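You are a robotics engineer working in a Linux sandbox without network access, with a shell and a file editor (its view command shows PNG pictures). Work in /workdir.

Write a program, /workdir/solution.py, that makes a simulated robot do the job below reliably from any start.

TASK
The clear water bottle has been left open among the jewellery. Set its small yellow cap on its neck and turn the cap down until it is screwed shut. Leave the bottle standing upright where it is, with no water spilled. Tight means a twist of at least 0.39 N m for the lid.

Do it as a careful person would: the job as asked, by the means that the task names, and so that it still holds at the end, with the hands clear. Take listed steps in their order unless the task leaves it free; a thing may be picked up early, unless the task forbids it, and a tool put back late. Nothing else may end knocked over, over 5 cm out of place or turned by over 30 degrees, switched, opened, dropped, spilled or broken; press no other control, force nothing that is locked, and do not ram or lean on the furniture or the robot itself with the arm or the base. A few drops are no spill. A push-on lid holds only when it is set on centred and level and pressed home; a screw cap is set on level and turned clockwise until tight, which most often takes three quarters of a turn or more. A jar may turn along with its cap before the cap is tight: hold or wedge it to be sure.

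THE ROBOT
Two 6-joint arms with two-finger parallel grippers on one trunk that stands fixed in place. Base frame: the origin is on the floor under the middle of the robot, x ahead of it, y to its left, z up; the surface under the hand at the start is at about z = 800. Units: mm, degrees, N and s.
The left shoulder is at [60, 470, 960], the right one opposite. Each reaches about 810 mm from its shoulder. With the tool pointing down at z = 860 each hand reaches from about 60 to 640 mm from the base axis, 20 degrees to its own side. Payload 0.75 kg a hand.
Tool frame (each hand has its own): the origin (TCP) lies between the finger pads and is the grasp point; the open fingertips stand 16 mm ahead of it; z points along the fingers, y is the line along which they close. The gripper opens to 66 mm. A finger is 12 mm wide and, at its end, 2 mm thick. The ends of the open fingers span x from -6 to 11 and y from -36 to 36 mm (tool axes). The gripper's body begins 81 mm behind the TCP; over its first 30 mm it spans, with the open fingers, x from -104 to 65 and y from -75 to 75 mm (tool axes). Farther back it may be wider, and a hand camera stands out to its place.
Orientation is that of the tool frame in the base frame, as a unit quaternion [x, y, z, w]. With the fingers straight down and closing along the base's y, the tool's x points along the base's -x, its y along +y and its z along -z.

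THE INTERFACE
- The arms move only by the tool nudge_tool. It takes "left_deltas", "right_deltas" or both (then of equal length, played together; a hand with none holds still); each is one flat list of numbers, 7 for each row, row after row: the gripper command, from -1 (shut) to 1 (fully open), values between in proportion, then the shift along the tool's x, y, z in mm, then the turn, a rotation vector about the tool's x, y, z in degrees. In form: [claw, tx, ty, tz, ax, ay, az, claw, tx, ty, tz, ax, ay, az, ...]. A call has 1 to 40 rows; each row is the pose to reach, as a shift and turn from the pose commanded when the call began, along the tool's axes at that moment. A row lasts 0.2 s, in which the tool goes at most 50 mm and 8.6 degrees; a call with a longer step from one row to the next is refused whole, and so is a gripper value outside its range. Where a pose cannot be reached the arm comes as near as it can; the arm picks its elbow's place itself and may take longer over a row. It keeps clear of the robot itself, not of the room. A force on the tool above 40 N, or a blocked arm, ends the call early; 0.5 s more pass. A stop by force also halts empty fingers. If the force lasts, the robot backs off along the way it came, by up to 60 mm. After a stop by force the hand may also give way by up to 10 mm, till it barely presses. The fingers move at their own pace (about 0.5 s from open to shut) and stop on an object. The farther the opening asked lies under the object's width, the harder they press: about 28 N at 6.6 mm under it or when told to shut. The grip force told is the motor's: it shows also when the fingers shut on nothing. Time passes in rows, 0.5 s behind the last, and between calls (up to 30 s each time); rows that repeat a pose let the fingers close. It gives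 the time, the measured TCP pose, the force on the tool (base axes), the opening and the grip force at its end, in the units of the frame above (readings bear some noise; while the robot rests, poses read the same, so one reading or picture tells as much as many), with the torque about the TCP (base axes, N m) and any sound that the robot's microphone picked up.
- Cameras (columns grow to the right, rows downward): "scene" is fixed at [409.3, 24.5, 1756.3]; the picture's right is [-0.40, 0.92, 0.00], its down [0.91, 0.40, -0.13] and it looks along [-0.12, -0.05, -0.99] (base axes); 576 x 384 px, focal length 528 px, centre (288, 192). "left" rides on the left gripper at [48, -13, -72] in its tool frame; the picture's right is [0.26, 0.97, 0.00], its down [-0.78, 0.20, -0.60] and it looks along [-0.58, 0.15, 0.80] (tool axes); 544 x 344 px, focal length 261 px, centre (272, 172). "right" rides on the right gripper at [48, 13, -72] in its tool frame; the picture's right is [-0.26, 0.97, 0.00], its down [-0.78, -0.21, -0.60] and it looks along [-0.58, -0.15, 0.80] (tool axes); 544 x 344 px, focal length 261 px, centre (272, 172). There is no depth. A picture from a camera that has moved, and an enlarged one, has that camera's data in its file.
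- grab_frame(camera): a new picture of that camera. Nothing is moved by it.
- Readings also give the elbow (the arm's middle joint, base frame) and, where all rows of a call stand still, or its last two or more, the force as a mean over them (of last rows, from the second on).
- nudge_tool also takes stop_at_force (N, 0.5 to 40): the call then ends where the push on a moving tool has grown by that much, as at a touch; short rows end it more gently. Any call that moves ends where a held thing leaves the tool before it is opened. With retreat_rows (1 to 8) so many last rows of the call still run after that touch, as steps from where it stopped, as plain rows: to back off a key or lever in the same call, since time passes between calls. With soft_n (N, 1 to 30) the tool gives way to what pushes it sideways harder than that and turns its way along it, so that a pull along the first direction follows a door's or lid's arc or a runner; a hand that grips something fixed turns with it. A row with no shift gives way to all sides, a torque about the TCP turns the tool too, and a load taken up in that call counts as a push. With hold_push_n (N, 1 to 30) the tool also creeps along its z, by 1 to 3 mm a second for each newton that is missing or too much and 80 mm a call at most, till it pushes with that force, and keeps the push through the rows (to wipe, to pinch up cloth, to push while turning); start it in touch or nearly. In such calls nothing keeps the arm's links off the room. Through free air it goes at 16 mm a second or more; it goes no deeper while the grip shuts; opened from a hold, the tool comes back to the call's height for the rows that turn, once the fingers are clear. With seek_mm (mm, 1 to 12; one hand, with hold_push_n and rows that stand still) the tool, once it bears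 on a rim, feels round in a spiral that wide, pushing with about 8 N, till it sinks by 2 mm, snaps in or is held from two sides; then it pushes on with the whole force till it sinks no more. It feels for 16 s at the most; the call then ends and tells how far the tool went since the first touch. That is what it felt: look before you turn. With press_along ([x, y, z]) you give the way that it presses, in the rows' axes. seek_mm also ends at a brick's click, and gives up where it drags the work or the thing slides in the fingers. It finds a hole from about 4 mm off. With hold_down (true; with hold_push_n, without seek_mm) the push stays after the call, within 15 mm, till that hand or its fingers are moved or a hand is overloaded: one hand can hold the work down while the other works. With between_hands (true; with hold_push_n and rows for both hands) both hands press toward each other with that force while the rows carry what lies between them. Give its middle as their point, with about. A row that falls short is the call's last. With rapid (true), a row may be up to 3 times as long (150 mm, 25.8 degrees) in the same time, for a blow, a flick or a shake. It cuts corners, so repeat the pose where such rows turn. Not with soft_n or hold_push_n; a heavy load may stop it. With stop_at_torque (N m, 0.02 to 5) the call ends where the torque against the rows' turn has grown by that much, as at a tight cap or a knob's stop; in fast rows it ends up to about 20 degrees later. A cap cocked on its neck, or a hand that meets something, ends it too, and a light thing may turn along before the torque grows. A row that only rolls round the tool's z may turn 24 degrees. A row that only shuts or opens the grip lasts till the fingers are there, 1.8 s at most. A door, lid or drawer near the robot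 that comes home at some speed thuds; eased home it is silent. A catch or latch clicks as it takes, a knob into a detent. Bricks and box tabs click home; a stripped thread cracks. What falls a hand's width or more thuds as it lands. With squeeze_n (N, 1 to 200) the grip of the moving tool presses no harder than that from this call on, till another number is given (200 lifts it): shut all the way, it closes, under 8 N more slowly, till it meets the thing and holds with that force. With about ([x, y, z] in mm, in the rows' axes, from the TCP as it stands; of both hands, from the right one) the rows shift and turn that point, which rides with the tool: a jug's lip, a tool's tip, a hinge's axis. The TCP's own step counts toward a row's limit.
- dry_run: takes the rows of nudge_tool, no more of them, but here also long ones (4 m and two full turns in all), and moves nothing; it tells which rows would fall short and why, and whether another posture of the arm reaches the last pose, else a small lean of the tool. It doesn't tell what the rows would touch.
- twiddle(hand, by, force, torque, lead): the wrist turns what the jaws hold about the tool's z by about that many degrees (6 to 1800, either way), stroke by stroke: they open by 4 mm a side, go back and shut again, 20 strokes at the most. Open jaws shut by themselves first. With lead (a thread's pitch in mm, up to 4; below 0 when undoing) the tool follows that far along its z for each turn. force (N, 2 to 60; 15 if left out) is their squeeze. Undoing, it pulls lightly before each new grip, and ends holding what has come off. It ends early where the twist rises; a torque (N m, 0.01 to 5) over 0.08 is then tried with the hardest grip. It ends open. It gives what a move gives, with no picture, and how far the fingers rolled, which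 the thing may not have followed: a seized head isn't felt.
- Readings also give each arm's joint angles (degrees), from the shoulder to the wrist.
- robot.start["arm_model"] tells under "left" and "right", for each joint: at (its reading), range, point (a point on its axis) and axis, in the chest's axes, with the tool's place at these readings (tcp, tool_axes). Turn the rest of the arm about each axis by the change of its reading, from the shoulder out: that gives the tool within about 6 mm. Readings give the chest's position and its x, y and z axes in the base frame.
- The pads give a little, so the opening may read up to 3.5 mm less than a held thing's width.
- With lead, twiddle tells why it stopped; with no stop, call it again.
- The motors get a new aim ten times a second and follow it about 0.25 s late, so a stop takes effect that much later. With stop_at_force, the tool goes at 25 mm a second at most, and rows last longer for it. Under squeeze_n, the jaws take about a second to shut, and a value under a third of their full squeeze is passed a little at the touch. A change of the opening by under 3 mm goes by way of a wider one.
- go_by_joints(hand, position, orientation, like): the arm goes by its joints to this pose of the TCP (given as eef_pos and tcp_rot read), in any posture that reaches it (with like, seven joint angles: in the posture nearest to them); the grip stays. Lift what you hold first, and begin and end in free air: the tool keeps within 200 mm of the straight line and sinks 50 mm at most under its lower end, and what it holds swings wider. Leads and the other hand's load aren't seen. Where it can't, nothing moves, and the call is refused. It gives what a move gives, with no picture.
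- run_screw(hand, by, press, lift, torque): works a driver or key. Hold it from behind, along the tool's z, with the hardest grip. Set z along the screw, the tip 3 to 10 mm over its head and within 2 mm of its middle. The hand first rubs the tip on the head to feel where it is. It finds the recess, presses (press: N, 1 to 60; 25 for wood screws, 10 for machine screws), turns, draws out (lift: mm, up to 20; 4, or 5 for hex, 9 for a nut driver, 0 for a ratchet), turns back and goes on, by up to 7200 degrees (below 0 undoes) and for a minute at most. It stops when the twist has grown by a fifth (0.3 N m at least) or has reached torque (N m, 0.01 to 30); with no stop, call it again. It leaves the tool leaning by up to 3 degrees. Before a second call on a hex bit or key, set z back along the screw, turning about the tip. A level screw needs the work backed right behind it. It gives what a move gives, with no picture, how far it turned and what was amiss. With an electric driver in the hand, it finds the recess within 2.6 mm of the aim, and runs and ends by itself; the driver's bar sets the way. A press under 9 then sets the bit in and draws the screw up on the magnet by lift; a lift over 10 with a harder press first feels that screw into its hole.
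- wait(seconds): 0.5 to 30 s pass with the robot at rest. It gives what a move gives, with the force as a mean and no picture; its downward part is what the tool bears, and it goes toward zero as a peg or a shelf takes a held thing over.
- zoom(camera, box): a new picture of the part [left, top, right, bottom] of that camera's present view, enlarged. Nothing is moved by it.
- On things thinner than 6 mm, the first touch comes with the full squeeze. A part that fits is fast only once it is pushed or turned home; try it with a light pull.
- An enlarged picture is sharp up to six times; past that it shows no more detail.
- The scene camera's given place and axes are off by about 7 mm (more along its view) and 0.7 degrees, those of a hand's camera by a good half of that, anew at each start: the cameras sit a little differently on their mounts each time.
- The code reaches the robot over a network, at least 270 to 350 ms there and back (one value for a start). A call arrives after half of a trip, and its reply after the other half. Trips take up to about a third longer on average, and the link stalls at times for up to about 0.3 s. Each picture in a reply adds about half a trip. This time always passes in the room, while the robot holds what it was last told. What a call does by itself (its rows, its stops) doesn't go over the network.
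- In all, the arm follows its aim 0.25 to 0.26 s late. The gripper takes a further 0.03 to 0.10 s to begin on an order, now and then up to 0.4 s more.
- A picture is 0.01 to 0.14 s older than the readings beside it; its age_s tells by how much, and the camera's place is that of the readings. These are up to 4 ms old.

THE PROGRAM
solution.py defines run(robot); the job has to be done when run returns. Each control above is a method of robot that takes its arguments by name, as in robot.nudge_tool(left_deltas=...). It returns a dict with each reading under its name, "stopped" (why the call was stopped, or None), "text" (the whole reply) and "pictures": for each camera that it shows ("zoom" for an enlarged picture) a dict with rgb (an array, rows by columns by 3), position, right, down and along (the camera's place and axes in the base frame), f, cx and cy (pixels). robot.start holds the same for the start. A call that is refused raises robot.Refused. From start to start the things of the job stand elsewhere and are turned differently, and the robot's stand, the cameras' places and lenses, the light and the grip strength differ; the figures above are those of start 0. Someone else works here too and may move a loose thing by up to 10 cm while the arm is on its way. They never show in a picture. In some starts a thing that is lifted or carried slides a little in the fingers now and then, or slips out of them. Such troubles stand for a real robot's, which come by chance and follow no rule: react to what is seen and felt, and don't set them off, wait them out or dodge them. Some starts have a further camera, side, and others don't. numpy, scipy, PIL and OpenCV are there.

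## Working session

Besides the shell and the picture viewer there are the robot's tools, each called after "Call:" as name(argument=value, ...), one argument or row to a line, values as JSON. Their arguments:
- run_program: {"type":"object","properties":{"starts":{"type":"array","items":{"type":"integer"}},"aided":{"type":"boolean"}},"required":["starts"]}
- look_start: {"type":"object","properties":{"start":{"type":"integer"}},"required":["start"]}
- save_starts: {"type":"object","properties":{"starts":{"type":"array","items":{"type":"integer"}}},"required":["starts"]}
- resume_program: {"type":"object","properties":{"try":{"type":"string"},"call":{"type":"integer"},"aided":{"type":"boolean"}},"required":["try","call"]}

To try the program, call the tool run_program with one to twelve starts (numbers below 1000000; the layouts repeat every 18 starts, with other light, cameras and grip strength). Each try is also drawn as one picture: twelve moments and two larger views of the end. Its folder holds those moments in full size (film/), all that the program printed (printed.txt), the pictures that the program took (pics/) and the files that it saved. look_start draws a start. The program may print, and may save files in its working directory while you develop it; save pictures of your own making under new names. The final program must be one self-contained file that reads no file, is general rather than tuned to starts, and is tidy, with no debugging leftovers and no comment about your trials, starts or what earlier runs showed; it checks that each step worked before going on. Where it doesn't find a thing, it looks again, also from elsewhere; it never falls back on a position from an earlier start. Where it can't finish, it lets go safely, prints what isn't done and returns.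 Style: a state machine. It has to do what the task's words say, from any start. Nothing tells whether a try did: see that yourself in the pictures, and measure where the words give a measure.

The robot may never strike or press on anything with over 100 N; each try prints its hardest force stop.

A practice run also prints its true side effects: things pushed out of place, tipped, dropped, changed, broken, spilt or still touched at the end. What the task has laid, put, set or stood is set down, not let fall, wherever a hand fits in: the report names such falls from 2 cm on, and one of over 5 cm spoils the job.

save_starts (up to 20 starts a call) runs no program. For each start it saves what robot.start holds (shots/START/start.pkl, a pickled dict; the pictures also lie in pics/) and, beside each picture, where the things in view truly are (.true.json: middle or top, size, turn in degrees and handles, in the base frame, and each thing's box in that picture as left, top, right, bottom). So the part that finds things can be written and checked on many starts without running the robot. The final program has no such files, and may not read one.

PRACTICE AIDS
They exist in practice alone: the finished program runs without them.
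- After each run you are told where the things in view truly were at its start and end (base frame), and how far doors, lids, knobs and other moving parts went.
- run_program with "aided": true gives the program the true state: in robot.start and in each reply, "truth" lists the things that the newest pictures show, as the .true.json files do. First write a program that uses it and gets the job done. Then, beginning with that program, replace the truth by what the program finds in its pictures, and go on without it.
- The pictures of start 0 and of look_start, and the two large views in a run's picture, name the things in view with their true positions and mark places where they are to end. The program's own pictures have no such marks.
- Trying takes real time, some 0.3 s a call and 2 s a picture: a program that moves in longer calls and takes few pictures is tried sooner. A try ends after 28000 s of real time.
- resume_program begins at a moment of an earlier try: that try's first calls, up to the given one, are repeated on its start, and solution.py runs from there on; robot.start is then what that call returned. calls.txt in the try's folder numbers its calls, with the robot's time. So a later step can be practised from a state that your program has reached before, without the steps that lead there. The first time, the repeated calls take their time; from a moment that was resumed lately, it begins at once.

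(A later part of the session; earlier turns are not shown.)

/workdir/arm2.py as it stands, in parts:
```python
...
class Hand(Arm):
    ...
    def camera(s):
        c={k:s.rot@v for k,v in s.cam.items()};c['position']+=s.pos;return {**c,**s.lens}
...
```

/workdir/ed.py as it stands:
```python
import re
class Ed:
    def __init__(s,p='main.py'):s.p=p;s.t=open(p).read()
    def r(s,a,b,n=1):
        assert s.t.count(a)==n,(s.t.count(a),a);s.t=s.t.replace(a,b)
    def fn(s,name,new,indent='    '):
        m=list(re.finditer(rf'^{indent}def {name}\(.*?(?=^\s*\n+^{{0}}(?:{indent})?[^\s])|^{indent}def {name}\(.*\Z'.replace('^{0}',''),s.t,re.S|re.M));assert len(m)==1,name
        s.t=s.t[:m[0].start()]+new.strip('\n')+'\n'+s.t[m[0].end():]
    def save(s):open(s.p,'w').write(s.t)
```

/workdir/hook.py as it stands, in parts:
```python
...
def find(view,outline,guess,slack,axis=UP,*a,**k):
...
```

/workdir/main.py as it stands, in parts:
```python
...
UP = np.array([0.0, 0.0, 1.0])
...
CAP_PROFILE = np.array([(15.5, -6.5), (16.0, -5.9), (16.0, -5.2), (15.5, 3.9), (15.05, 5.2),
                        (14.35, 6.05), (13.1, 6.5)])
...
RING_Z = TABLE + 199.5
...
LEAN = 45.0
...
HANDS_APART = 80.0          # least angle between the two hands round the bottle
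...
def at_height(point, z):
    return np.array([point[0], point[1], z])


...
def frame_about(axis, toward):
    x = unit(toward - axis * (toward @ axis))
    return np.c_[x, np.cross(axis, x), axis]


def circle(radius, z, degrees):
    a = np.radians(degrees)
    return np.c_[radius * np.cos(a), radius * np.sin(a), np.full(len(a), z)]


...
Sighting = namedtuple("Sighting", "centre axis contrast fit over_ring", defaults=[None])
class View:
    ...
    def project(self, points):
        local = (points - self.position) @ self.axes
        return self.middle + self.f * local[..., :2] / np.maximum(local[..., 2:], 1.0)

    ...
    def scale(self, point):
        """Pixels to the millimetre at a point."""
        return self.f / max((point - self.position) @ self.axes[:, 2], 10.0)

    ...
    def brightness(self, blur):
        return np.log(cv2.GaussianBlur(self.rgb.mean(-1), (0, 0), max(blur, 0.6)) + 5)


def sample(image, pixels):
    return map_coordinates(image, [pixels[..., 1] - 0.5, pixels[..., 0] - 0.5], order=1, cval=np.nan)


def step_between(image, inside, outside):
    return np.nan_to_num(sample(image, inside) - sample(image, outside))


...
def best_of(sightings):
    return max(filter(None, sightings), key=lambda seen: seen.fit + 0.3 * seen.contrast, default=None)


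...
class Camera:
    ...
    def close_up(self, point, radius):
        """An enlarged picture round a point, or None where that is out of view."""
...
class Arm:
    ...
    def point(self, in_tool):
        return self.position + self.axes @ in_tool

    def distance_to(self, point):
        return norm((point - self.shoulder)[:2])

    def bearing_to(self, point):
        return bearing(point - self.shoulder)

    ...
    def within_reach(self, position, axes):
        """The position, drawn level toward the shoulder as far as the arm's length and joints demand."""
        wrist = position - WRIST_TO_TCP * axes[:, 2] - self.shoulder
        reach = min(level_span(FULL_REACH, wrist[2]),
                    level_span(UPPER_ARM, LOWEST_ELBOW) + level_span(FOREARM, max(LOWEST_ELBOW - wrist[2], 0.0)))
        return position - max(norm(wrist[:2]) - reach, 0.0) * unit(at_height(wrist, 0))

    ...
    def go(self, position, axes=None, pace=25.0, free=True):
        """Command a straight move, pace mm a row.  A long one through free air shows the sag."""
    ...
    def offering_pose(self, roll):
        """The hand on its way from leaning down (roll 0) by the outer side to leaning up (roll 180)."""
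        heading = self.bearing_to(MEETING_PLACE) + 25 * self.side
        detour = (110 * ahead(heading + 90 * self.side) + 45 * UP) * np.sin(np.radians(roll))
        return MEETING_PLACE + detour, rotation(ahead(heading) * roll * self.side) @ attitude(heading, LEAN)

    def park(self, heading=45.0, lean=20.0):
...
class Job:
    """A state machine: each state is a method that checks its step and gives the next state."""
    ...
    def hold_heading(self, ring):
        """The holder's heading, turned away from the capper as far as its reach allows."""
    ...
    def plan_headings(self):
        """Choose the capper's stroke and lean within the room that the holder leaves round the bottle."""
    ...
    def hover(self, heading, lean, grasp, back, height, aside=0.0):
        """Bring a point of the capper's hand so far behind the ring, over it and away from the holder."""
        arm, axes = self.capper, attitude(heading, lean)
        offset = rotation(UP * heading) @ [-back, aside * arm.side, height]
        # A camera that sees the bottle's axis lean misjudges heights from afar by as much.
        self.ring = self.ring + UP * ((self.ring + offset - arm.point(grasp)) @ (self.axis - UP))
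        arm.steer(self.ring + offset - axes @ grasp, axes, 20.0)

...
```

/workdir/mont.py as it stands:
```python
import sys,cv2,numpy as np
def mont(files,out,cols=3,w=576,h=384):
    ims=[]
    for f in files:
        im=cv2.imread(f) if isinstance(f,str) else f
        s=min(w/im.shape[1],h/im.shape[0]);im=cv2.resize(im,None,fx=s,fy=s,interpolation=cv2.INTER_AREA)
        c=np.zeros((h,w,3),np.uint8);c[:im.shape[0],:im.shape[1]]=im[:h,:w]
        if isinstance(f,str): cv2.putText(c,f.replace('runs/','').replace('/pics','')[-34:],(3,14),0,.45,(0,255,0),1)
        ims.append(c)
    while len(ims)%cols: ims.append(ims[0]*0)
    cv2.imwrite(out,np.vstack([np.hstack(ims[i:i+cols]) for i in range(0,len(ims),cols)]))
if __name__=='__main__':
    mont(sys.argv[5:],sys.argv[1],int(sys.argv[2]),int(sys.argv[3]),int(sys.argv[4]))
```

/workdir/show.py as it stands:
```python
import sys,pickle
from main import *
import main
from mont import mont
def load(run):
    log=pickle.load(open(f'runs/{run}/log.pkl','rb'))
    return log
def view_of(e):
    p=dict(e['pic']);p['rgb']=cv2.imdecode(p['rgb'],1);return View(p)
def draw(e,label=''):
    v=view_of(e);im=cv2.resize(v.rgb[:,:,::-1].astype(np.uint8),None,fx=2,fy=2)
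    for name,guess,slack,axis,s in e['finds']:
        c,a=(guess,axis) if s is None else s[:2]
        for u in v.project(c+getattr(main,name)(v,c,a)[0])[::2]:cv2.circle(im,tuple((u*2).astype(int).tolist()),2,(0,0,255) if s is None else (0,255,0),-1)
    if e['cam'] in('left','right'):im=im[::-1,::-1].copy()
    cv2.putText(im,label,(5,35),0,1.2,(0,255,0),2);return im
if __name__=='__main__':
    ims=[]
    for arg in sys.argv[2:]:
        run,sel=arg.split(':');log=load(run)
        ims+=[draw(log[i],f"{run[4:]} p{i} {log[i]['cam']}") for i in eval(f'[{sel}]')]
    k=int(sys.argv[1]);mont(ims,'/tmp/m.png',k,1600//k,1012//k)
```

```bash
cd /workdir && cat > t15.py <<'E'
import sys,time,glob
from show import *
from multiprocessing import Pool
def one(d):
    log=load(d);out=[]
    for i,e in enumerate(log[:30]):
        c=e['cam']
        if c not in('left','right') or e['now'][c+'_grip_width']<62 or not e['finds'] or e['finds'][0][0]!='cap_outline':continue
        v=view_of(e);r=best_of([f[4] and Sighting(*f[4]) for f in e['finds']])
        if r is None or r.centre[2]>900:continue
        up=r.axis*np.sign(r.axis[2]);F=frame_about(up,v.position-r.centre);B=v.brightness(0.2*v.scale(r.centre))
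        mid=sample(B,v.project(r.centre+circle(8,6.5,np.arange(0,360,10))@F.T)).mean()
        rim=sample(B,v.project(r.centre+circle(15,6.5,np.arange(-50,50,4))@F.T)).mean()
        out.append(f"{mid-rim:+.1f}{'v'*int(r.axis[2]<0)}")
    return f"{d} "+' '.join(out)
if __name__=='__main__':
    for l in Pool(2).imap(one,[d[5:] for p in sys.argv[1:] for d in sorted(glob.glob(f'runs/{p}*'))]):print(l,flush=True)
E
python t15.py 020 022 023 018 019
```

```text
020_start16 -0.6v -0.6v -0.5v -0.6v -0.4v -0.3v -0.3v
022_start14 -0.5v -0.5v -0.5v -0.3v -0.3v
023_start2 -0.0 -0.0 +0.0 +0.1 +0.1 +0.1
018_start10 +0.3 +0.2 +0.3 +0.2 +0.2
018_start15 +0.1 +0.1 +0.3 +0.2
018_start17 +0.2 +0.2 +0.3 +0.2 +0.2
018_start3 +0.5 +0.6 +0.7 +0.6 +0.6
018_start5 +0.7 +0.6 +0.8 +0.7 +0.6
018_start9 +0.3 +0.3 +0.7 +0.6 +0.5
019_start108 +0.4 +0.3 +0.6 +0.4 +0.4
019_start109 +0.2 +0.2 +0.3 +0.3 +0.3
019_start110 +0.6 +0.5 +0.6 +0.7 +0.6
019_start112 +0.1 +0.1 +0.3 +0.2
019_start114 +0.6 +0.6 +0.8 +0.7 +0.7
019_start115 +0.1 +0.2 +0.3 +0.2
019_start116 +0.3 +0.3 +0.4 +0.3
019_start119 +0.6 +0.6 +0.8 +0.7 +0.7
019_start120 +0.2 +0.1 +0.3 +0.3 +0.3
019_start121 +0.7 +0.6 +0.7 +0.6 +0.6
019_start122 +0.7 +0.7 +0.9 +0.7 +0.6 +0.7
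019_start124 +0.5 +0.6 +0.7 +0.6
```

```bash
cd /workdir && python - <<'E'
from ed import Ed
e=Ed()
e.fn('find_loose_cap','''
def find_loose_cap(view, guess, slack):
    """The cap within slack of a guess, or None.  It is overturned if its upper end is darker than its rim."""
    cap = best_of(find(view, cap_outline, guess, slack, axis) for axis in (UP, -UP))
    if cap is None:
        return None
    frame = frame_about(cap.axis * np.sign(cap.axis[2]), view.position - cap.centre)
    middle, rim = (view.project(cap.centre + circle(radius, CAP_PROFILE[-1, 1], np.linspace(-arc, arc, 30)) @ frame.T)
                   for radius, arc in ((8, 174), (15, 50)))
    hollow = step_between(view.brightness(0.2 * view.scale(cap.centre)), rim, middle).mean() > 0.15
    return cap._replace(axis=-frame[:, 2] if hollow else frame[:, 2])
''','')
e.r('''        self.hover(self.seat_heading, LEAN, self.held, 80, 65, 80)
        return self.hold_bottle if self.capper.has_cap else self.start_over
''','''        self.hover(self.seat_heading, LEAN, self.held, 90, 62, 80)
        if not self.capper.has_cap:
            return self.start_over
        guess = self.capper.point(self.held)
        cap = find_loose_cap(self.capper.camera.close_up(guess, 30.0), guess, 8.0)
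        self.overturned = cap is not None and cap.axis[2] < 0
        return self.hand_over if self.overturned else self.hold_bottle
''')
e.r('''        giver.go(*giver.offering_pose(90))
        place, axes''','''        giver.park()
        giver.go(*giver.offering_pose(90))
        place, axes''')
e.r('''VISITS = {"regrip": 30, "turn_cap": 30, "inspect": 3}''','''VISITS = {"regrip": 30, "turn_cap": 30, "seat_cap": 6, "inspect": 3}''')
e.save()
E
cat main.py hook.py > solution.py; python -c "import solution"; sed -n '/^def find_loose_cap/,/^def find_cap_on_neck/p' main.py | tail -5
```

```text
    hollow = step_between(view.brightness(0.2 * view.scale(cap.centre)), rim, middle).mean() > 0.15
    return cap._replace(axis=-frame[:, 2] if hollow else frame[:, 2])


def find_cap_on_neck(view, guess, slack, axis):
```

Call:
resume_program(
  try="012_start14",
  call=42,
  aided=true,
)

```text
start 14: the program ran to its end; ended at 401 s after 219 calls; force stops 0; side effects: none; picture: runs/024_start14/film.png
truly, at the start (base frame, mm): water bottle middle [513.0, 181.0, 906.0], turned 2.0 degrees; lid middle [370.0, -80.0, 806.0], turned -90.0 degrees; green ring dish middle [550.0, 290.0, 809.0], turned -90.0 degrees; rose gold butterfly bracelet chain middle [596.0, -143.0, 844.0]
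truly, at the end (base frame, mm): water bottle middle [511.0, 175.0, 906.0], turned 1.0 degrees; lid middle [511.0, 175.0, 1010.0], turned -97.0 degrees; rose gold marquise ring middle [529.0, -360.0, 820.0], turned -88.0 degrees; dull gold band middle [535.0, 305.0, 805.0], turned -80.0 degrees; green ring dish middle [550.0, 290.0, 809.0], turned -90.0 degrees; pearl sprig ring middle [552.0, -359.0, 820.0], turned -88.0 degrees; gold bar ring middle [510.0, -423.0, 820.0], turned -91.0 degrees; dull silver twist ring middle [562.0, 272.0, 805.0], turned -30.0 degrees; rose gold spiral ring middle [572.0, -358.0, 819.0], turned -88.0 degrees; rose gold bar ring middle [531.0, -424.0, 820.0], turned -91.0 degrees; shell ring tray middle [564.0, -359.0, 811.0], turned -88.0 degrees; knot ring tray middle [594.0, -292.0, 811.0], turned -91.0 degrees; bracelet display block middle [618.0, -182.0, 827.0], turned -90.0 degrees; rose gold wreath ring middle [552.0, -422.0, 819.0], turned -91.0 degrees; wreath ring tray middle [545.0, -425.0, 811.0], turned -91.0 degrees; gold wreath ring middle [573.0, -423.0, 819.0], turned -91.0 degrees
truly, parts that move: cleaner start key slides from 0 (shut) to 2 (open) mm: -0 at the start, -0 to -0 on the way, -0 at the end; cleaner lid turns from 0 (shut) to 105 (open) degrees: -0 at the start, -0 to -0 on the way, -0 at the end
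Done: the cap is screwed home, turned 279 degrees to 0.62 N m.
```

Call:
resume_program(
  try="013_start2",
  call=74,
  aided=true,
)

```text
start 2: the program ran to its end; ended at 487 s after 235 calls; force stops 0; side effects: none; picture: runs/025_start2/film.png
truly, at the start (base frame, mm): water bottle middle [528.0, 60.0, 906.0], turned -178.0 degrees; lid middle [370.0, -130.0, 806.0], turned -90.0 degrees
truly, at the end (base frame, mm): water bottle middle [530.0, 63.0, 906.0], turned 176.0 degrees; lid middle [530.0, 63.0, 1010.0], turned -105.0 degrees; scale tare key middle [498.0, 364.0, 819.0], slid to -0.0 (shut 0.0, open 2.0); dull gold band middle [536.0, 258.0, 805.0], turned -83.0 degrees; green ring dish middle [551.0, 243.0, 809.0], turned -93.0 degrees; dull silver twist ring middle [562.0, 224.0, 805.0], turned -33.0 degrees; rose gold marquise ring middle [529.0, -410.0, 820.0], turned -88.0 degrees; silver knot ring middle [581.0, -341.0, 820.0], turned -92.0 degrees; pearl sprig ring middle [552.0, -409.0, 820.0], turned -88.0 degrees; bracelet display block middle [618.0, -232.0, 827.0], turned -90.0 degrees; jewellery scale middle [545.0, 400.0, 811.0], turned -90.0 degrees; knot ring tray middle [594.0, -342.0, 811.0], turned -91.0 degrees; rose gold spiral ring middle [572.0, -408.0, 819.0], turned -88.0 degrees; shell ring tray middle [564.0, -409.0, 811.0], turned -88.0 degrees
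truly, parts that move: scale tare key slides from 0 (shut) to 2 (open) mm: -0 at the start, -0 to -0 on the way, -0 at the end; cleaner start key slides from 0 (shut) to 2 (open) mm: -0 at the start, -0 to -0 on the way, -0 at the end; cleaner lid turns from 0 (shut) to 105 (open) degrees: -0 at the start, -0 to -0 on the way, -0 at the end
Done: the cap is screwed home, turned 285 degrees to 0.59 N m.
```

```bash
cd /workdir && python sm.py 024; python sm.py 025; sed -n '/STATE hand_over/,/STATE pick_cap/p' runs/025_start2/log.txt | sed -n '/STATE carry/,$p' | sed -E 's/ Mz \S+ \S+//; s/ q \[[^]]*\]//; s/ w\[\S+ \S+ \S+//' | cut -c1-150 | head -24;  sed -n '/STATE hold_bottle/,/STATE sight/p' runs/024_start14/log.txt | sed -E 's/ Mz \S+ \S+//; s/ l\[\S+ \S+ \S+//' | cut -c1-170
```

```text
start14  loc pick loc pick carry hand_over carry hold sight seat rt*6 OK | w[513, 181] d-2,-6 yaw-2 tilt2 MISS 0 oor 0 stop 0 seek 0 over 4 F23 H ['10.6'] | 279 degrees to 0.62 N m.
start2  loc pick carry hand_over carry STD rt*5 OK | w[528, 60] d2,3 yaw-6 tilt1 MISS 0 oor 1 stop 1 seek 1 over 4 F31 H ['10.4'] | 285 degrees to 0.59 N m.
STATE carry_cap 209.2 turned 0 twist 0.00 heads 73 -12 -70 drift [0. 0. 0.]
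#49 210.4 r [301.5 -227.9 1142.5] e [0.9 1.7 2.5] h45 F [3 4 1] g 30.5 l[300 -235 1133]y-153t28
#50 214.0 r [407.8 83. 1096.6] e [-0.5 -11.6 11.6] h32 F [-4 -10 0] g 30.5 l[412 77 1086]y-166t5 right hand out of reach, approached as far as the arm
#51 217.0 r [420.9 120.1 862.5] miss [0.9 0.1 2.5] e [1.1 -2.7 1.3] h31 F [-4 -10 4] g 30.5 l[427 115 853]y-168t4
#52 218.5 r [421.1 121.3 856.3] e [1.3 -1.5 2.1] h31 F [-5 -10 4] g 30.5 l[428 116 847]y-168t4
#53 219.9 r [421.2 122.7 851.7] e [1.4 -0.1 4.5] h31 F [1 1 4] g 30.5 l[428 117 842]y-168t4
#54 221.4 r [421.2 122.9 844.6] e [1.4 0.1 4.4] h31 F [0 1 5] g 29.8 l[426 117 835]y-177t3
#55 222.9 r [421.3 123.2 837.] e [1.5 0.4 3.8] h31 F [0 -2 6] g 29.8 l[427 117 828]y-178t3
#56 224.4 r [421.2 123.1 828.8] e [1.4 0.3 2.6] h31 F [-2 -5 5] g 29.8 l[426 117 819]y-178t3
#57 225.9 r [420.8 123. 821.8] e [1. 0.2 2.6] h31 F [-2 -5 5] g 29.8 l[426 117 813]y-178t3
#58 227.4 r [421.2 123.9 818.9] e [1.4 1.1 6.7] h31 F [0 2 6] g 29.8 l[427 118 810]y-178t3
#59 228.9 r [421.5 125.1 818.8] e [1.7 2.3 13.6] h31 F [-6 -10 12] g 29.8 l[427 119 810]y-177t3
#60 230.4 r [414.5 131.6 819.7] e [-5.3 8.8 14.5] h32 F [-10 -19 11] g 65.5 l[430 121 806]y-177t0
#61 233.7 r [407.8 100.9 1084.4] miss [-6.7 -30.7 -0.6] e [-2.4 -0.6 0.9] h31 F [-11 -24 -8] g 65.8 l[430 121 806]y-177t0
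#62 236.8 r [302.7 -227.4 1136.2] e [2.1 2.2 -3.8] h45 F [8 10 7] g 65.8 l[430 121 806]y-177t0
STATE locate 236.8 turned 0 twist 0.00 heads 73 -12 -70 drift [0. 0. 0.]
 p20 scene ring [535.1 55.6 1036.3] d [0.2 -0.1 36.9] tilt [-0.1 1.7] 0.99 1.00
 p22 scene cap_ [434.2 118.5 777.7] d [-2.7 0.9 -27.2] tilt [-5.3 4.8] 0.97 0.91
STATE pick_cap 236.8 turned 0 twist 0.00 heads 73 -12 -70 drift [0. 0. 0.]
STATE hold_bottle 171.7 turned 0 twist 0.00 heads 56 -24 -73 drift [0. 0. 0.]
SWING
#59 176.7 r [351.4 -38.8 1016.7] e [51.1 190.8 -123.3] h56 F [2 1 7] g 66.0 q [56 12 126 0 -47 0] w[513 181 906]y3t0
 p25 scene ring [509.1 198.7 1021.2] d [0.2 0.1 21.7] tilt [5.8 5.9] 0.99 0.99
#61 179.7 r [442.9 102.6 975.9] miss [-1.9 -0.6 -23.6] e [-0.8 -2.7 -10.2] h56 F [-8 -14 2] g 66.0 q [56 40 83 0 -32 0] w[513 181 906]y3t0
 p26 right ring [503.1 182.8 1005.4] d [-5.8 -15.8 5.9] tilt [-4.1 0.5] 0.79 0.77 tool [-33.3 -4.9 99.]
#63 183.4 r [488.3 139.7 1010.7] miss [0.8 -0.9 -0.7] e [-1.7 -0.5 -13.7] h70 F [-13 -15 4] g 66.0 q [50 51 58 -49 -27 43] w[513 181 906]y3t0
 p27 right ring [504.9 181.8 1003.] d [1.9 -1. -2.4] tilt [-4.7 -0.1] 0.81 0.81 tool [8. -0.6 45.2]
#65 186.5 r [504.4 182.1 1007.8] miss [-0.5 0.3 -1.2] e [0.5 -0.8 -15.1] h70 F [-7 -12 9] g 66.0 q [51 66 28 -79 -19 75] w[513 181 906]y3t0
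 p28 right ring [504.1 180.7 999.3] d [-0.9 -1.1 -3.7] tilt [-2.4 3.] 0.69 0.78 tool [8.5 0.3 -1.4]
#67 188.8 r [504.3 182.4 1008.2] e [0.4 -0.5 -14.7] h70 F [-6 -11 8] g 66.0 q [51 66 28 -79 -19 75] w[513 181 906]y3t0
#68 191.3 r [503. 180.2 954.3] miss [-1.1 -0.5 -4.] e [-0.9 -0. -9.5] h70 F [1 3 4] g 66.0 q [51 69 32 -63 -22 58] w[513 181 906]y3t0
#69 192.6 r [505.8 181.1 959.4] miss [1.7 0.4 1.1] e [0.9 -1.1 -14.3] h70 F [-8 -16 9] g 66.0 q [51 69 30 -63 -21 59] w[513 181 906]y3t0
#70 194.2 r [503.7 181.9 954.1] miss [-0.4 1.2 -4.2] e [1.6 -0.4 -40.] h70 F [-2 -1 -3] g 66.0 q [51 69 31 -62 -21 58] w[513 181 906]y3t0
#71 195.7 r [504. 181.8 956.3] e [1.9 -0.5 -37.8] h70 F [8 10 -1] g 51.6 q [51 69 31 -63 -21 58] w[513 180 907]y2t0
#72 197.1 r [501.7 178.5 957.] miss [-2.3 -3.3 24.7] e [-0.1 -0.3 -9.8] h70 F [9 18 0] g 51.4 q [51 68 35 -53 -24 47] w[511 178 907]y2t2
STATE sight_neck 197.1 turned 0 twist 0.00 heads 56 -24 -73 drift [0. 0. 0.]
```

```bash
cd /workdir && python - <<'E'
from ed import Ed
e=Ed()
e.r("goal = (self.within_reach(position, axes), axes)\n        need","goal = (position if after else self.within_reach(position, axes), axes)\n        need")
e.r("        self.plan_headings()\n","        self.plan_stroke(self.hold_heading(self.bottle))\n")
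e.r('''    def plan_headings(self):
        """Choose the capper's stroke and lean within the room that the holder leaves round the bottle."""
        capper, top, taken = self.capper, self.bottle + 25 * UP, self.hold_heading(self.bottle)
''','''    def plan_stroke(self, *hold_headings):
        """Choose the capper's stroke and lean within the room that the holder leaves round the bottle."""
        capper, top = self.capper, self.bottle + 25 * UP
''')
e.r("if capper.side * (taken - heading) >= HANDS_APART]","if all(capper.side * (taken - heading) >= HANDS_APART for taken in hold_headings)]")
e.r('''        heading = self.hold_heading(ring.centre)
''','''        planned, heading = heading, self.hold_heading(ring.centre)
        self.plan_stroke(planned, heading)
''')
e.save()
E
cat > t16.py <<'E'
import pickle,json,glob,types
from main import *
for s in range(18):
    st=pickle.load(open(f'shots/{s}/start.pkl','rb'))
    T={}
    for f in glob.glob(f'shots/{s}/pics/*.true.json'):
        J=json.load(open(f))
        for t in (J if isinstance(J,list) else [v for v in J.values() if isinstance(v,list)][0]):T[t['name']]=t
    if 'water bottle' not in T:print(s,'-');continue
    b=T['water bottle'];c=b.get('centre') or b.get('middle')
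    j=Job(types.SimpleNamespace(start=st));out=[]
    for dx in (0,15):
        j.bottle=at_height(np.array(c,float)+[dx,0,0],RING_Z)
        j.capper,j.holder=sorted(j.arms,key=lambda a:a.distance_to(j.bottle))
        for h in (j.hold_heading(j.bottle),j.holder.bearing_to(j.bottle)+6*j.holder.side):
            try:j.plan_stroke(h);out.append(f'h{h:.0f} {j.first_heading-j.last_heading:.0f}@{j.turn_lean:.0f}')
            except GiveUp:out.append('GIVEUP')
    print(s,[round(x) for x in c[:2]],f'{j.holder.distance_to(j.bottle):.0f}',' | '.join(out))
E
python t16.py
```

```text
0 [478, 25] 658 h75 82@45 | h44 51@45 | h74 70@45 | h43 43@45
1 [410, 25] 615 h80 84@45 | h49 62@45 | h79 84@45 | h48 60@45
2 [528, 60] 717 h74 68@45 | h43 37@45 | h73 71@52 | h42 40@52
3 [415, 125] 700 h84 84@45 | h53 59@45 | h83 84@45 | h52 57@45
4 [449, -99] 698 h-81 84@45 | h-50 55@45 | h-80 84@45 | h-49 53@45
5 [618, 89] 801 h59 39@60 | h39 35@60 | h44 36@60 | h38 30@60
6 [474, 163] 765 h82 80@45 | h51 49@45 | h81 78@45 | h50 47@45
7 [473, -14] 646 h-75 76@45 | h-44 49@45 | h-74 64@45 | h-43 50@52
8 [469, 62] 680 h77 84@45 | h46 53@45 | h76 82@45 | h45 51@45
9 [478, -3] 641 h-74 62@45 | h-43 51@52 | h-73 72@52 | h-42 44@52
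10 [437, 47] 649 h79 84@45 | h48 58@45 | h78 84@45 | h47 56@45
11 [495, 173] 785 h79 75@45 | h50 46@45 | h73 68@45 | h49 44@45
12 [455, -49] 661 h-78 84@45 | h-47 55@45 | h-77 84@45 | h-46 53@45
13 [581, 111] 790 h69 61@52 | h42 34@52 | h60 55@60 | h41 36@60
14 [513, 181] 802 h65 59@45 | h49 43@45 | h54 47@45 | h48 41@45
15 [477, -88] 705 h-78 82@45 | h-47 51@45 | h-77 80@45 | h-46 49@45
16 [486, 126] 742 h79 80@45 | h48 49@45 | h78 78@45 | h47 47@45
17 [443, 82] 681 h80 84@45 | h49 56@45 | h79 84@45 | h48 54@45
```

```bash
cd /workdir && cat main.py hook.py > solution.py && python -c "import solution"
```

```text
(no output)
```

Call:
run_program(
  starts=[128,129,131,132,135,136,137,139,140,141,142,143],
  aided=true,
)

```text
start 128: the program ran to its end; ended at 267 s after 174 calls; force stops 0; side effects: none; picture: runs/026_start128/film.png
truly, at the start (base frame, mm): water bottle middle [528.0, 60.0, 906.0], turned -178.0 degrees; lid middle [370.0, -130.0, 806.0], turned -90.0 degrees; dull gold band middle [535.0, 255.0, 805.0], turned -80.0 degrees; green ring dish middle [550.0, 240.0, 809.0], turned -90.0 degrees; rose gold butterfly bracelet middle [599.0, -232.0, 854.0], turned -88.0 degrees; dull silver twist ring middle [562.0, 222.0, 805.0], turned -30.0 degrees; scale tare key middle [498.0, 364.0, 819.0], slid to -0.0 (shut 0.0, open 2.0)
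truly, at the end (base frame, mm): water bottle middle [530.0, 61.0, 906.0], turned 180.0 degrees; lid middle [530.0, 61.0, 1010.0], turned -17.0 degrees; scale tare key middle [498.0, 364.0, 819.0], slid to -0.0 (shut 0.0, open 2.0); rose gold butterfly bracelet middle [599.0, -232.0, 854.0], turned -88.0 degrees; dull gold band middle [535.0, 255.0, 805.0], turned -80.0 degrees; green ring dish middle [550.0, 240.0, 809.0], turned -90.0 degrees; dull silver twist ring middle [562.0, 222.0, 805.0], turned -30.0 degrees; rose gold marquise ring middle [530.0, -409.0, 820.0], turned -88.0 degrees; silver butterfly bracelet middle [636.0, -231.0, 854.0], turned -88.0 degrees; pearl sprig ring middle [552.0, -408.0, 820.0], turned -88.0 degrees; bracelet display block middle [618.0, -232.0, 827.0], turned -90.0 degrees; silver butterfly bracelet chain middle [634.0, -194.0, 846.0]; jewellery scale middle [545.0, 400.0, 811.0], turned -90.0 degrees; knot ring tray middle [594.0, -342.0, 811.0], turned -91.0 degrees; rose gold spiral ring middle [573.0, -408.0, 819.0], turned -88.0 degrees; shell ring tray middle [564.0, -409.0, 811.0], turned -88.0 degrees
truly, parts that move: scale tare key slides from 0 (shut) to 2 (open) mm: -0 at the start, -0 to -0 on the way, -0 at the end; cleaner start key slides from 0 (shut) to 2 (open) mm: -0 at the start, -0 to -0 on the way, -0 at the end; cleaner lid turns from 0 (shut) to 105 (open) degrees: -0 at the start, -0 to -0 on the way, -0 at the end
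Done: the cap is screwed home, turned 298 degrees to 0.64 N m.

start 129: the program ran to its end; ended at 236 s after 153 calls; force stops 0; side effects: none; picture: runs/026_start129/film.png
truly, at the start (base frame, mm): water bottle middle [415.0, 125.0, 906.0], turned 82.0 degrees; lid middle [370.0, -80.0, 806.0], turned -90.0 degrees; green ring dish middle [550.0, 290.0, 809.0], turned -90.0 degrees; rose gold butterfly bracelet chain middle [596.0, -143.0, 844.0]; rose gold butterfly bracelet middle [599.0, -182.0, 854.0], turned -88.0 degrees
truly, at the end (base frame, mm): water bottle middle [415.0, 126.0, 906.0], turned 76.0 degrees; lid middle [415.0, 126.0, 1010.0], turned -23.0 degrees; rose gold marquise ring middle [530.0, -359.0, 820.0], turned -88.0 degrees; rose gold butterfly bracelet middle [599.0, -182.0, 854.0], turned -88.0 degrees; rose gold butterfly bracelet chain middle [599.0, -220.0, 844.0]; dull gold band middle [535.0, 305.0, 805.0], turned -80.0 degrees; pearl sprig ring middle [552.0, -358.0, 820.0], turned -88.0 degrees; rose gold butterfly bracelet chain middle [596.0, -143.0, 844.0]; scale tare key middle [498.0, 414.0, 819.0], slid to -0.0 (shut 0.0, open 2.0); green ring dish middle [550.0, 290.0, 809.0], turned -90.0 degrees; dull silver twist ring middle [562.0, 272.0, 805.0], turned -30.0 degrees; rose gold spiral ring middle [573.0, -358.0, 819.0], turned -88.0 degrees; shell ring tray middle [564.0, -359.0, 811.0], turned -88.0 degrees; silver butterfly bracelet middle [636.0, -181.0, 854.0], turned -88.0 degrees; knot ring tray middle [594.0, -292.0, 811.0], turned -91.0 degrees; bracelet display block middle [618.0, -182.0, 827.0], turned -90.0 degrees
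truly, parts that move: scale tare key slides from 0 (shut) to 2 (open) mm: -0 at the start, -0 to -0 on the way, -0 at the end; cleaner start key slides from 0 (shut) to 2 (open) mm: -0 at the start, -0 to -0 on the way, -0 at the end; cleaner lid turns from 0 (shut) to 105 (open) degrees: -0 at the start, -0 to -0 on the way, -0 at the end
Done: the cap is screwed home, turned 287 degrees to 0.61 N m.

start 131: the program ran to its end; ended at 320 s after 230 calls; force stops 0; side effects: none; picture: runs/026_start131/film.png
truly, at the start (base frame, mm): water bottle middle [618.0, 89.0, 906.0], turned 115.0 degrees; lid middle [370.0, -80.0, 806.0], turned -90.0 degrees; rose gold butterfly bracelet chain middle [596.0, -143.0, 844.0]
truly, at the end (base frame, mm): water bottle middle [617.0, 87.0, 906.0], turned 112.0 degrees; lid middle [617.0, 87.0, 1010.0], turned 9.0 degrees; rose gold marquise ring middle [530.0, -359.0, 820.0], turned -88.0 degrees; dull gold band middle [535.0, 305.0, 805.0], turned -80.0 degrees; pearl sprig ring middle [552.0, -358.0, 820.0], turned -88.0 degrees; scale tare key middle [498.0, 414.0, 819.0], slid to -0.0 (shut 0.0, open 2.0); gold bar ring middle [510.0, -423.0, 820.0], turned -91.0 degrees; green ring dish middle [550.0, 290.0, 809.0], turned -90.0 degrees; dull silver twist ring middle [562.0, 272.0, 805.0], turned -30.0 degrees; rose gold spiral ring middle [573.0, -358.0, 819.0], turned -88.0 degrees; rose gold bar ring middle [531.0, -423.0, 820.0], turned -91.0 degrees; shell ring tray middle [564.0, -359.0, 811.0], turned -88.0 degrees; knot ring tray middle [594.0, -292.0, 811.0], turned -91.0 degrees; rose gold wreath ring middle [552.0, -422.0, 819.0], turned -91.0 degrees; bracelet display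 block middle [618.0, -182.0, 827.0], turned -90.0 degrees; white shell ring middle [594.0, -358.0, 819.0], turned -88.0 degrees
truly, parts that move: scale tare key slides from 0 (shut) to 2 (open) mm: -0 at the start, -0 to -0 on the way, -0 at the end; cleaner start key slides from 0 (shut) to 2 (open) mm: -0 at the start, -0 to -0 on the way, -0 at the end; cleaner lid turns from 0 (shut) to 105 (open) degrees: -0 at the start, -0 to -0 on the way, -0 at the end
Done: the cap is screwed home, turned 293 degrees to 0.66 N m.

start 132: the program ran to its end; ended at 282 s after 189 calls; force stops 0; side effects: none; picture: runs/026_start132/film.png
truly, at the start (base frame, mm): water bottle middle [474.0, 163.0, 906.0], turned 154.0 degrees; lid middle [420.0, -80.0, 806.0], turned -90.0 degrees; dull gold band middle [585.0, 305.0, 805.0], turned -80.0 degrees; green ring dish middle [600.0, 290.0, 809.0], turned -90.0 degrees
truly, at the end (base frame, mm): water bottle middle [472.0, 167.0, 906.0], turned 154.0 degrees; lid middle [472.0, 167.0, 1010.0], turned -12.0 degrees; rose gold marquise ring middle [579.0, -360.0, 820.0], turned -88.0 degrees; dull gold band middle [585.0, 305.0, 805.0], turned -80.0 degrees; scale tare key middle [548.0, 414.0, 819.0], slid to -0.0 (shut 0.0, open 2.0); gold bar ring middle [560.0, -423.0, 820.0], turned -91.0 degrees; green ring dish middle [600.0, 290.0, 809.0], turned -90.0 degrees; pearl sprig ring middle [602.0, -359.0, 820.0], turned -88.0 degrees
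truly, parts that move: scale tare key slides from 0 (shut) to 2 (open) mm: -0 at the start, -0 to -0 on the way, -0 at the end; cleaner start key slides from 0 (shut) to 2 (open) mm: -0 at the start, -0 to -0 on the way, -0 at the end; cleaner lid turns from 0 (shut) to 105 (open) degrees: -0 at the start, -0 to -0 on the way, -0 at the end
Done: the cap is screwed home, turned 308 degrees to 0.65 N m.

start 135: the program ran to its end; ended at 287 s after 192 calls; force stops 0; side effects: none; picture: runs/026_start135/film.png
truly, at the start (base frame, mm): water bottle middle [478.0, -3.0, 907.0], turned -115.0 degrees; lid middle [370.0, -80.0, 806.0], turned -90.0 degrees; rose gold butterfly bracelet chain middle [596.0, -143.0, 844.0]
truly, at the end (base frame, mm): water bottle middle [481.0, -2.0, 907.0], turned -117.0 degrees; lid middle [479.0, -2.0, 1011.0], turned -20.0 degrees; rose gold marquise ring middle [529.0, -360.0, 820.0], turned -88.0 degrees; dull gold band middle [535.0, 305.0, 805.0], turned -80.0 degrees; pearl sprig ring middle [552.0, -359.0, 820.0], turned -88.0 degrees; gold bar ring middle [510.0, -423.0, 820.0], turned -91.0 degrees; rose gold butterfly bracelet chain middle [596.0, -143.0, 844.0]; green ring dish middle [550.0, 290.0, 809.0], turned -90.0 degrees; dull silver twist ring middle [562.0, 272.0, 805.0], turned -30.0 degrees; rose gold bar ring middle [531.0, -424.0, 820.0], turned -91.0 degrees; rose gold spiral ring middle [572.0, -358.0, 819.0], turned -88.0 degrees; shell ring tray middle [564.0, -359.0, 811.0], turned -88.0 degrees; knot ring tray middle [594.0, -292.0, 811.0], turned -91.0 degrees; rose gold wreath ring middle [552.0, -423.0, 819.0], turned -91.0 degrees; bracelet display block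 middle [618.0, -182.0, 827.0], turned -90.0 degrees; white shell ring middle [593.0, -359.0, 819.0], turned -88.0 degrees
truly, parts that move: scale tare key slides from 0 (shut) to 2 (open) mm: -0 at the start, -0 to -0 on the way, -0 at the end; cleaning drawer slides from 0 (shut) to 280 (open) mm: 0 at the start, 0 to 0 on the way, 0 at the end; cleaner start key slides from 0 (shut) to 2 (open) mm: -0 at the start, -0 to -0 on the way, -0 at the end
Done: the cap is screwed home, turned 287 degrees to 0.67 N m.

start 136: the program ran to its end; ended at 243 s after 155 calls; force stops 0; side effects: none; picture: runs/026_start136/film.png
truly, at the start (base frame, mm): water bottle middle [437.0, 47.0, 906.0], turned 58.0 degrees; lid middle [370.0, -30.0, 806.0], turned -90.0 degrees; rose gold butterfly bracelet middle [599.0, -132.0, 854.0], turned -88.0 degrees; rose gold butterfly bracelet chain middle [596.0, -93.0, 844.0]
truly, at the end (base frame, mm): water bottle middle [438.0, 49.0, 906.0], turned 59.0 degrees; lid middle [438.0, 49.0, 1010.0], turned -50.0 degrees; rose gold marquise ring middle [529.0, -310.0, 820.0], turned -88.0 degrees; gold bar ring middle [510.0, -373.0, 820.0], turned -91.0 degrees; pearl sprig ring middle [552.0, -309.0, 820.0], turned -88.0 degrees; rose gold bar ring middle [531.0, -374.0, 820.0], turned -91.0 degrees; rose gold butterfly bracelet middle [599.0, -132.0, 854.0], turned -88.0 degrees; rose gold butterfly bracelet chain middle [599.0, -170.0, 844.0]; dull gold band middle [535.0, 355.0, 805.0], turned -80.0 degrees; rose gold spiral ring middle [572.0, -308.0, 819.0], turned -88.0 degrees; shell ring tray middle [564.0, -309.0, 811.0], turned -88.0 degrees; green ring dish middle [550.0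, 340.0, 809.0], turned -90.0 degrees; rose gold wreath ring middle [552.0, -372.0, 819.0], turned -91.0 degrees; dull silver twist ring middle [562.0, 322.0, 805.0], turned -30.0 degrees; wreath ring tray middle [545.0, -375.0, 811.0], turned -91.0 degrees; knot ring tray middle [594.0, -242.0, 811.0], turned -91.0 degrees
truly, parts that move: cleaner start key slides from 0 (shut) to 2 (open) mm: -0 at the start, -0 to -0 on the way, -0 at the end
Done: the cap is screwed home, turned 279 degrees to 0.60 N m.

start 137: the program ran to its end; ended at 240 s after 159 calls; force stops 0; side effects: none; picture: runs/026_start137/film.png
truly, at the start (base frame, mm): water bottle middle [495.0, 173.0, 906.0], turned 92.0 degrees; lid middle [370.0, -80.0, 806.0], turned -90.0 degrees; green ring dish middle [550.0, 290.0, 809.0], turned -90.0 degrees
truly, at the end (base frame, mm): water bottle middle [495.0, 174.0, 906.0], turned 87.0 degrees; lid middle [495.0, 174.0, 1010.0], turned -7.0 degrees; rose gold marquise ring middle [529.0, -360.0, 820.0], turned -88.0 degrees; rose gold butterfly bracelet chain middle [599.0, -220.0, 844.0]; pearl sprig ring middle [552.0, -359.0, 820.0], turned -88.0 degrees; dull gold band middle [535.0, 305.0, 805.0], turned -80.0 degrees; scale tare key middle [498.0, 414.0, 819.0], slid to -0.0 (shut 0.0, open 2.0); green ring dish middle [550.0, 290.0, 809.0], turned -90.0 degrees; rose gold spiral ring middle [572.0, -358.0, 819.0], turned -88.0 degrees; rose gold bar ring middle [531.0, -424.0, 820.0], turned -91.0 degrees; dull silver twist ring middle [562.0, 272.0, 805.0], turned -30.0 degrees; shell ring tray middle [564.0, -359.0, 811.0], turned -88.0 degrees; knot ring tray middle [594.0, -292.0,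 811.0], turned -91.0 degrees; rose gold wreath ring middle [552.0, -422.0, 819.0], turned -91.0 degrees; bracelet display block middle [618.0, -182.0, 827.0], turned -90.0 degrees; white shell ring middle [593.0, -359.0, 819.0], turned -88.0 degrees
truly, parts that move: scale tare key slides from 0 (shut) to 2 (open) mm: -0 at the start, -0 to -0 on the way, -0 at the end; cleaner start key slides from 0 (shut) to 2 (open) mm: -0 at the start, -0 to -0 on the way, -0 at the end; cleaner lid turns from 0 (shut) to 105 (open) degrees: -0 at the start, -0 to -0 on the way, -0 at the end
Done: the cap is screwed home, turned 294 degrees to 0.63 N m.

start 139: the program ran to its end; ended at 324 s after 212 calls; force stops 0; side effects: none; picture: runs/026_start139/film.png
truly, at the start (base frame, mm): water bottle middle [581.0, 111.0, 906.0], turned 51.0 degrees; lid middle [420.0, -80.0, 806.0], turned -90.0 degrees
truly, at the end (base frame, mm): water bottle middle [579.0, 112.0, 906.0], turned 48.0 degrees; lid middle [579.0, 112.0, 1010.0], turned -15.0 degrees; rose gold marquise ring middle [579.0, -360.0, 820.0], turned -88.0 degrees; scale tare key middle [548.0, 414.0, 819.0], slid to -0.0 (shut 0.0, open 2.0); dull gold band middle [585.0, 305.0, 805.0], turned -80.0 degrees; rose gold butterfly bracelet middle [649.0, -182.0, 854.0], turned -88.0 degrees; rose gold butterfly bracelet chain middle [649.0, -220.0, 844.0]; green ring dish middle [600.0, 290.0, 809.0], turned -90.0 degrees
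truly, parts that move: scale tare key slides from 0 (shut) to 2 (open) mm: -0 at the start, -0 to -0 on the way, -0 at the end; cleaner start key slides from 0 (shut) to 2 (open) mm: -0 at the start, -0 to -0 on the way, -0 at the end; cleaner lid turns from 0 (shut) to 105 (open) degrees: -0 at the start, -0 to -0 on the way, -0 at the end
Done: the cap is screwed home, turned 293 degrees to 0.59 N m.

start 140: the program ran to its end; ended at 309 s after 221 calls; force stops 1, the hardest at 40 N; side effects: none; picture: runs/026_start140/film.png
truly, at the start (base frame, mm): water bottle middle [513.0, 181.0, 906.0], turned 2.0 degrees; lid middle [370.0, -80.0, 806.0], turned -90.0 degrees; scale tare key middle [498.0, 414.0, 819.0], slid to -0.0 (shut 0.0, open 2.0); green ring dish middle [550.0, 290.0, 809.0], turned -90.0 degrees; jewellery scale middle [545.0, 450.0, 811.0], turned -90.0 degrees; rose gold butterfly bracelet chain middle [596.0, -143.0, 844.0]; silver butterfly bracelet chain middle [634.0, -144.0, 846.0]
truly, at the end (base frame, mm): water bottle middle [513.0, 180.0, 906.0], turned -5.0 degrees; lid middle [513.0, 180.0, 1010.0], turned 9.0 degrees; rose gold marquise ring middle [529.0, -360.0, 820.0], turned -88.0 degrees; dull gold band middle [535.0, 305.0, 805.0], turned -80.0 degrees; pearl sprig ring middle [552.0, -359.0, 820.0], turned -88.0 degrees; gold bar ring middle [510.0, -423.0, 820.0], turned -91.0 degrees; green ring dish middle [550.0, 290.0, 809.0], turned -90.0 degrees; dull silver twist ring middle [562.0, 272.0, 805.0], turned -30.0 degrees; rose gold spiral ring middle [572.0, -358.0, 819.0], turned -88.0 degrees; rose gold bar ring middle [531.0, -424.0, 820.0], turned -91.0 degrees; shell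 ring tray middle [564.0, -359.0, 811.0], turned -88.0 degrees; knot ring tray middle [594.0, -292.0, 811.0], turned -91.0 degrees; bracelet display block middle [618.0, -182.0, 827.0], turned -90.0 degrees; rose gold wreath ring middle [552.0, -422.0, 819.0], turned -91.0 degrees; white shell ring middle [593.0, -359.0, 819.0], turned -88.0 degrees; wreath ring tray middle [545.0, -425.0, 811.0], turned -91.0 degrees
truly, parts that move: scale tare key slides from 0 (shut) to 2 (open) mm: -0 at the start, -0 to -0 on the way, -0 at the end; cleaner start key slides from 0 (shut) to 2 (open) mm: -0 at the start, -0 to -0 on the way, -0 at the end; cleaner lid turns from 0 (shut) to 105 (open) degrees: -0 at the start, -0 to -0 on the way, -0 at the end
Done: the cap is screwed home, turned 263 degrees to 0.58 N m.

start 141: the program ran to its end; ended at 231 s after 156 calls; force stops 0; side effects: none; picture: runs/026_start141/film.png
truly, at the start (base frame, mm): water bottle middle [477.0, -88.0, 907.0], turned -114.0 degrees; lid middle [370.0, -130.0, 806.0], turned -90.0 degrees; scale tare key middle [498.0, 364.0, 819.0], slid to -0.0 (shut 0.0, open 2.0); jewellery scale middle [545.0, 400.0, 811.0], turned -90.0 degrees; dull gold band middle [535.0, 255.0, 805.0], turned -80.0 degrees; rose gold butterfly bracelet chain middle [596.0, -193.0, 844.0]; green ring dish middle [550.0, 240.0, 809.0], turned -90.0 degrees; cleaner start key middle [681.0, 318.0, 834.0], slid to -0.0 (shut 0.0, open 2.0); dull silver twist ring middle [562.0, 222.0, 805.0], turned -30.0 degrees; cleaner lid middle [757.0, 370.0, 894.0], turned to -0.0 degrees (shut 0.0, open 105.0); bracelet display block middle [618.0, -232.0, 827.0], turned -90.0 degrees
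truly, at the end (base frame, mm): water bottle middle [477.0, -89.0, 907.0], turned -118.0 degrees; lid middle [475.0, -90.0, 1010.0], turned 22.0 degrees; scale tare key middle [498.0, 364.0, 819.0], slid to -0.0 (shut 0.0, open 2.0); dull gold band middle [535.0, 255.0, 805.0], turned -80.0 degrees; green ring dish middle [550.0, 240.0, 809.0], turned -90.0 degrees; dull silver twist ring middle [562.0, 222.0, 805.0], turned -30.0 degrees; rose gold butterfly bracelet chain middle [599.0, -270.0, 844.0]; rose gold knot ring middle [559.0, -341.0, 820.0], turned -91.0 degrees; rose gold marquise ring middle [530.0, -409.0, 820.0], turned -88.0 degrees; silver knot ring middle [581.0, -340.0, 820.0], turned -92.0 degrees; jewellery scale middle [545.0, 400.0, 811.0], turned -90.0 degrees; pearl sprig ring middle [552.0, -409.0, 820.0], turned -88.0 degrees; bracelet display block middle [618.0, -232.0, 827.0], turned -90.0 degrees
truly, parts that move: scale tare key slides from 0 (shut) to 2 (open) mm: -0 at the start, -0 to -0 on the way, -0 at the end; cleaner start key slides from 0 (shut) to 2 (open) mm: -0 at the start, -0 to -0 on the way, -0 at the end; cleaner lid turns from 0 (shut) to 105 (open) degrees: -0 at the start, -0 to -0 on the way, -0 at the end; cleaning drawer slides from 0 (shut) to 280 (open) mm: 0 at the start, 0 to 0 on the way, 0 at the end
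Done: the cap is screwed home, turned 285 degrees to 0.59 N m.

start 142: the program ran to its end; ended at 252 s after 160 calls; force stops 0; side effects: none; picture: runs/026_start142/film.png
truly, at the start (base frame, mm): water bottle middle [486.0, 126.0, 906.0], turned 85.0 degrees; lid middle [370.0, -80.0, 806.0], turned -90.0 degrees
truly, at the end (base frame, mm): water bottle middle [485.0, 130.0, 906.0], turned 88.0 degrees; lid middle [485.0, 130.0, 1010.0], turned 4.0 degrees; rose gold marquise ring middle [530.0, -359.0, 820.0], turned -88.0 degrees; dull gold band middle [535.0, 305.0, 805.0], turned -80.0 degrees; pearl sprig ring middle [552.0, -358.0, 820.0], turned -88.0 degrees; scale tare key middle [498.0, 414.0, 819.0], slid to -0.0 (shut 0.0, open 2.0); green ring dish middle [550.0, 290.0, 809.0], turned -90.0 degrees; gold bar ring middle [510.0, -423.0, 820.0], turned -91.0 degrees; dull silver twist ring middle [562.0, 272.0, 805.0], turned -30.0 degrees; rose gold bar ring middle [531.0, -423.0, 820.0], turned -91.0 degrees; rose gold spiral ring middle [573.0, -358.0, 819.0], turned -88.0 degrees; shell ring tray middle [564.0, -359.0, 811.0], turned -88.0 degrees; knot ring tray middle [594.0, -292.0, 811.0], turned -91.0 degrees; rose gold wreath ring middle [552.0, -422.0, 819.0], turned -91.0 degrees; bracelet display block middle [618.0, -182.0, 827.0], turned -90.0 degrees; white shell ring middle [594.0, -358.0, 819.0], turned -88.0 degrees
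truly, parts that move: scale tare key slides from 0 (shut) to 2 (open) mm: -0 at the start, -0 to -0 on the way, -0 at the end; cleaner start key slides from 0 (shut) to 2 (open) mm: -0 at the start, -0 to -0 on the way, -0 at the end; cleaner lid turns from 0 (shut) to 105 (open) degrees: -0 at the start, -0 to -0 on the way, -0 at the end
Done: the cap is screwed home, turned 270 degrees to 0.59 N m.

start 143: the program ran to its end; ended at 230 s after 155 calls; force stops 0; side effects: none; picture: runs/026_start143/film.png
truly, at the start (base frame, mm): water bottle middle [443.0, 82.0, 906.0], turned 32.0 degrees; lid middle [370.0, -30.0, 806.0], turned -90.0 degrees; rose gold butterfly bracelet middle [599.0, -132.0, 854.0], turned -88.0 degrees; rose gold butterfly bracelet chain middle [596.0, -93.0, 844.0]
truly, at the end (base frame, mm): water bottle middle [448.0, 83.0, 906.0], turned 31.0 degrees; lid middle [448.0, 83.0, 1010.0], turned -46.0 degrees; rose gold marquise ring middle [529.0, -310.0, 820.0], turned -88.0 degrees; gold bar ring middle [510.0, -373.0, 820.0], turned -91.0 degrees; pearl sprig ring middle [552.0, -309.0, 820.0], turned -88.0 degrees; rose gold bar ring middle [531.0, -374.0, 820.0], turned -91.0 degrees; rose gold butterfly bracelet middle [599.0, -132.0, 854.0], turned -88.0 degrees; rose gold spiral ring middle [572.0, -308.0, 819.0], turned -88.0 degrees; shell ring tray middle [564.0, -309.0, 811.0], turned -88.0 degrees; dull gold band middle [535.0, 355.0, 805.0], turned -80.0 degrees; rose gold wreath ring middle [552.0, -372.0, 819.0], turned -91.0 degrees; green ring dish middle [550.0, 340.0, 809.0], turned -90.0 degrees; wreath ring tray middle [545.0, -375.0, 811.0], turned -91.0 degrees; dull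 silver twist ring middle [562.0, 322.0, 805.0], turned -30.0 degrees; rose gold butterfly bracelet chain middle [596.0, -93.0, 844.0]; knot ring tray middle [594.0, -242.0, 811.0], turned -91.0 degrees
truly, parts that move: cleaner start key slides from 0 (shut) to 2 (open) mm: -0 at the start, -0 to -0 on the way, -0 at the end
Done: the cap is screwed home, turned 290 degrees to 0.61 N m.
```

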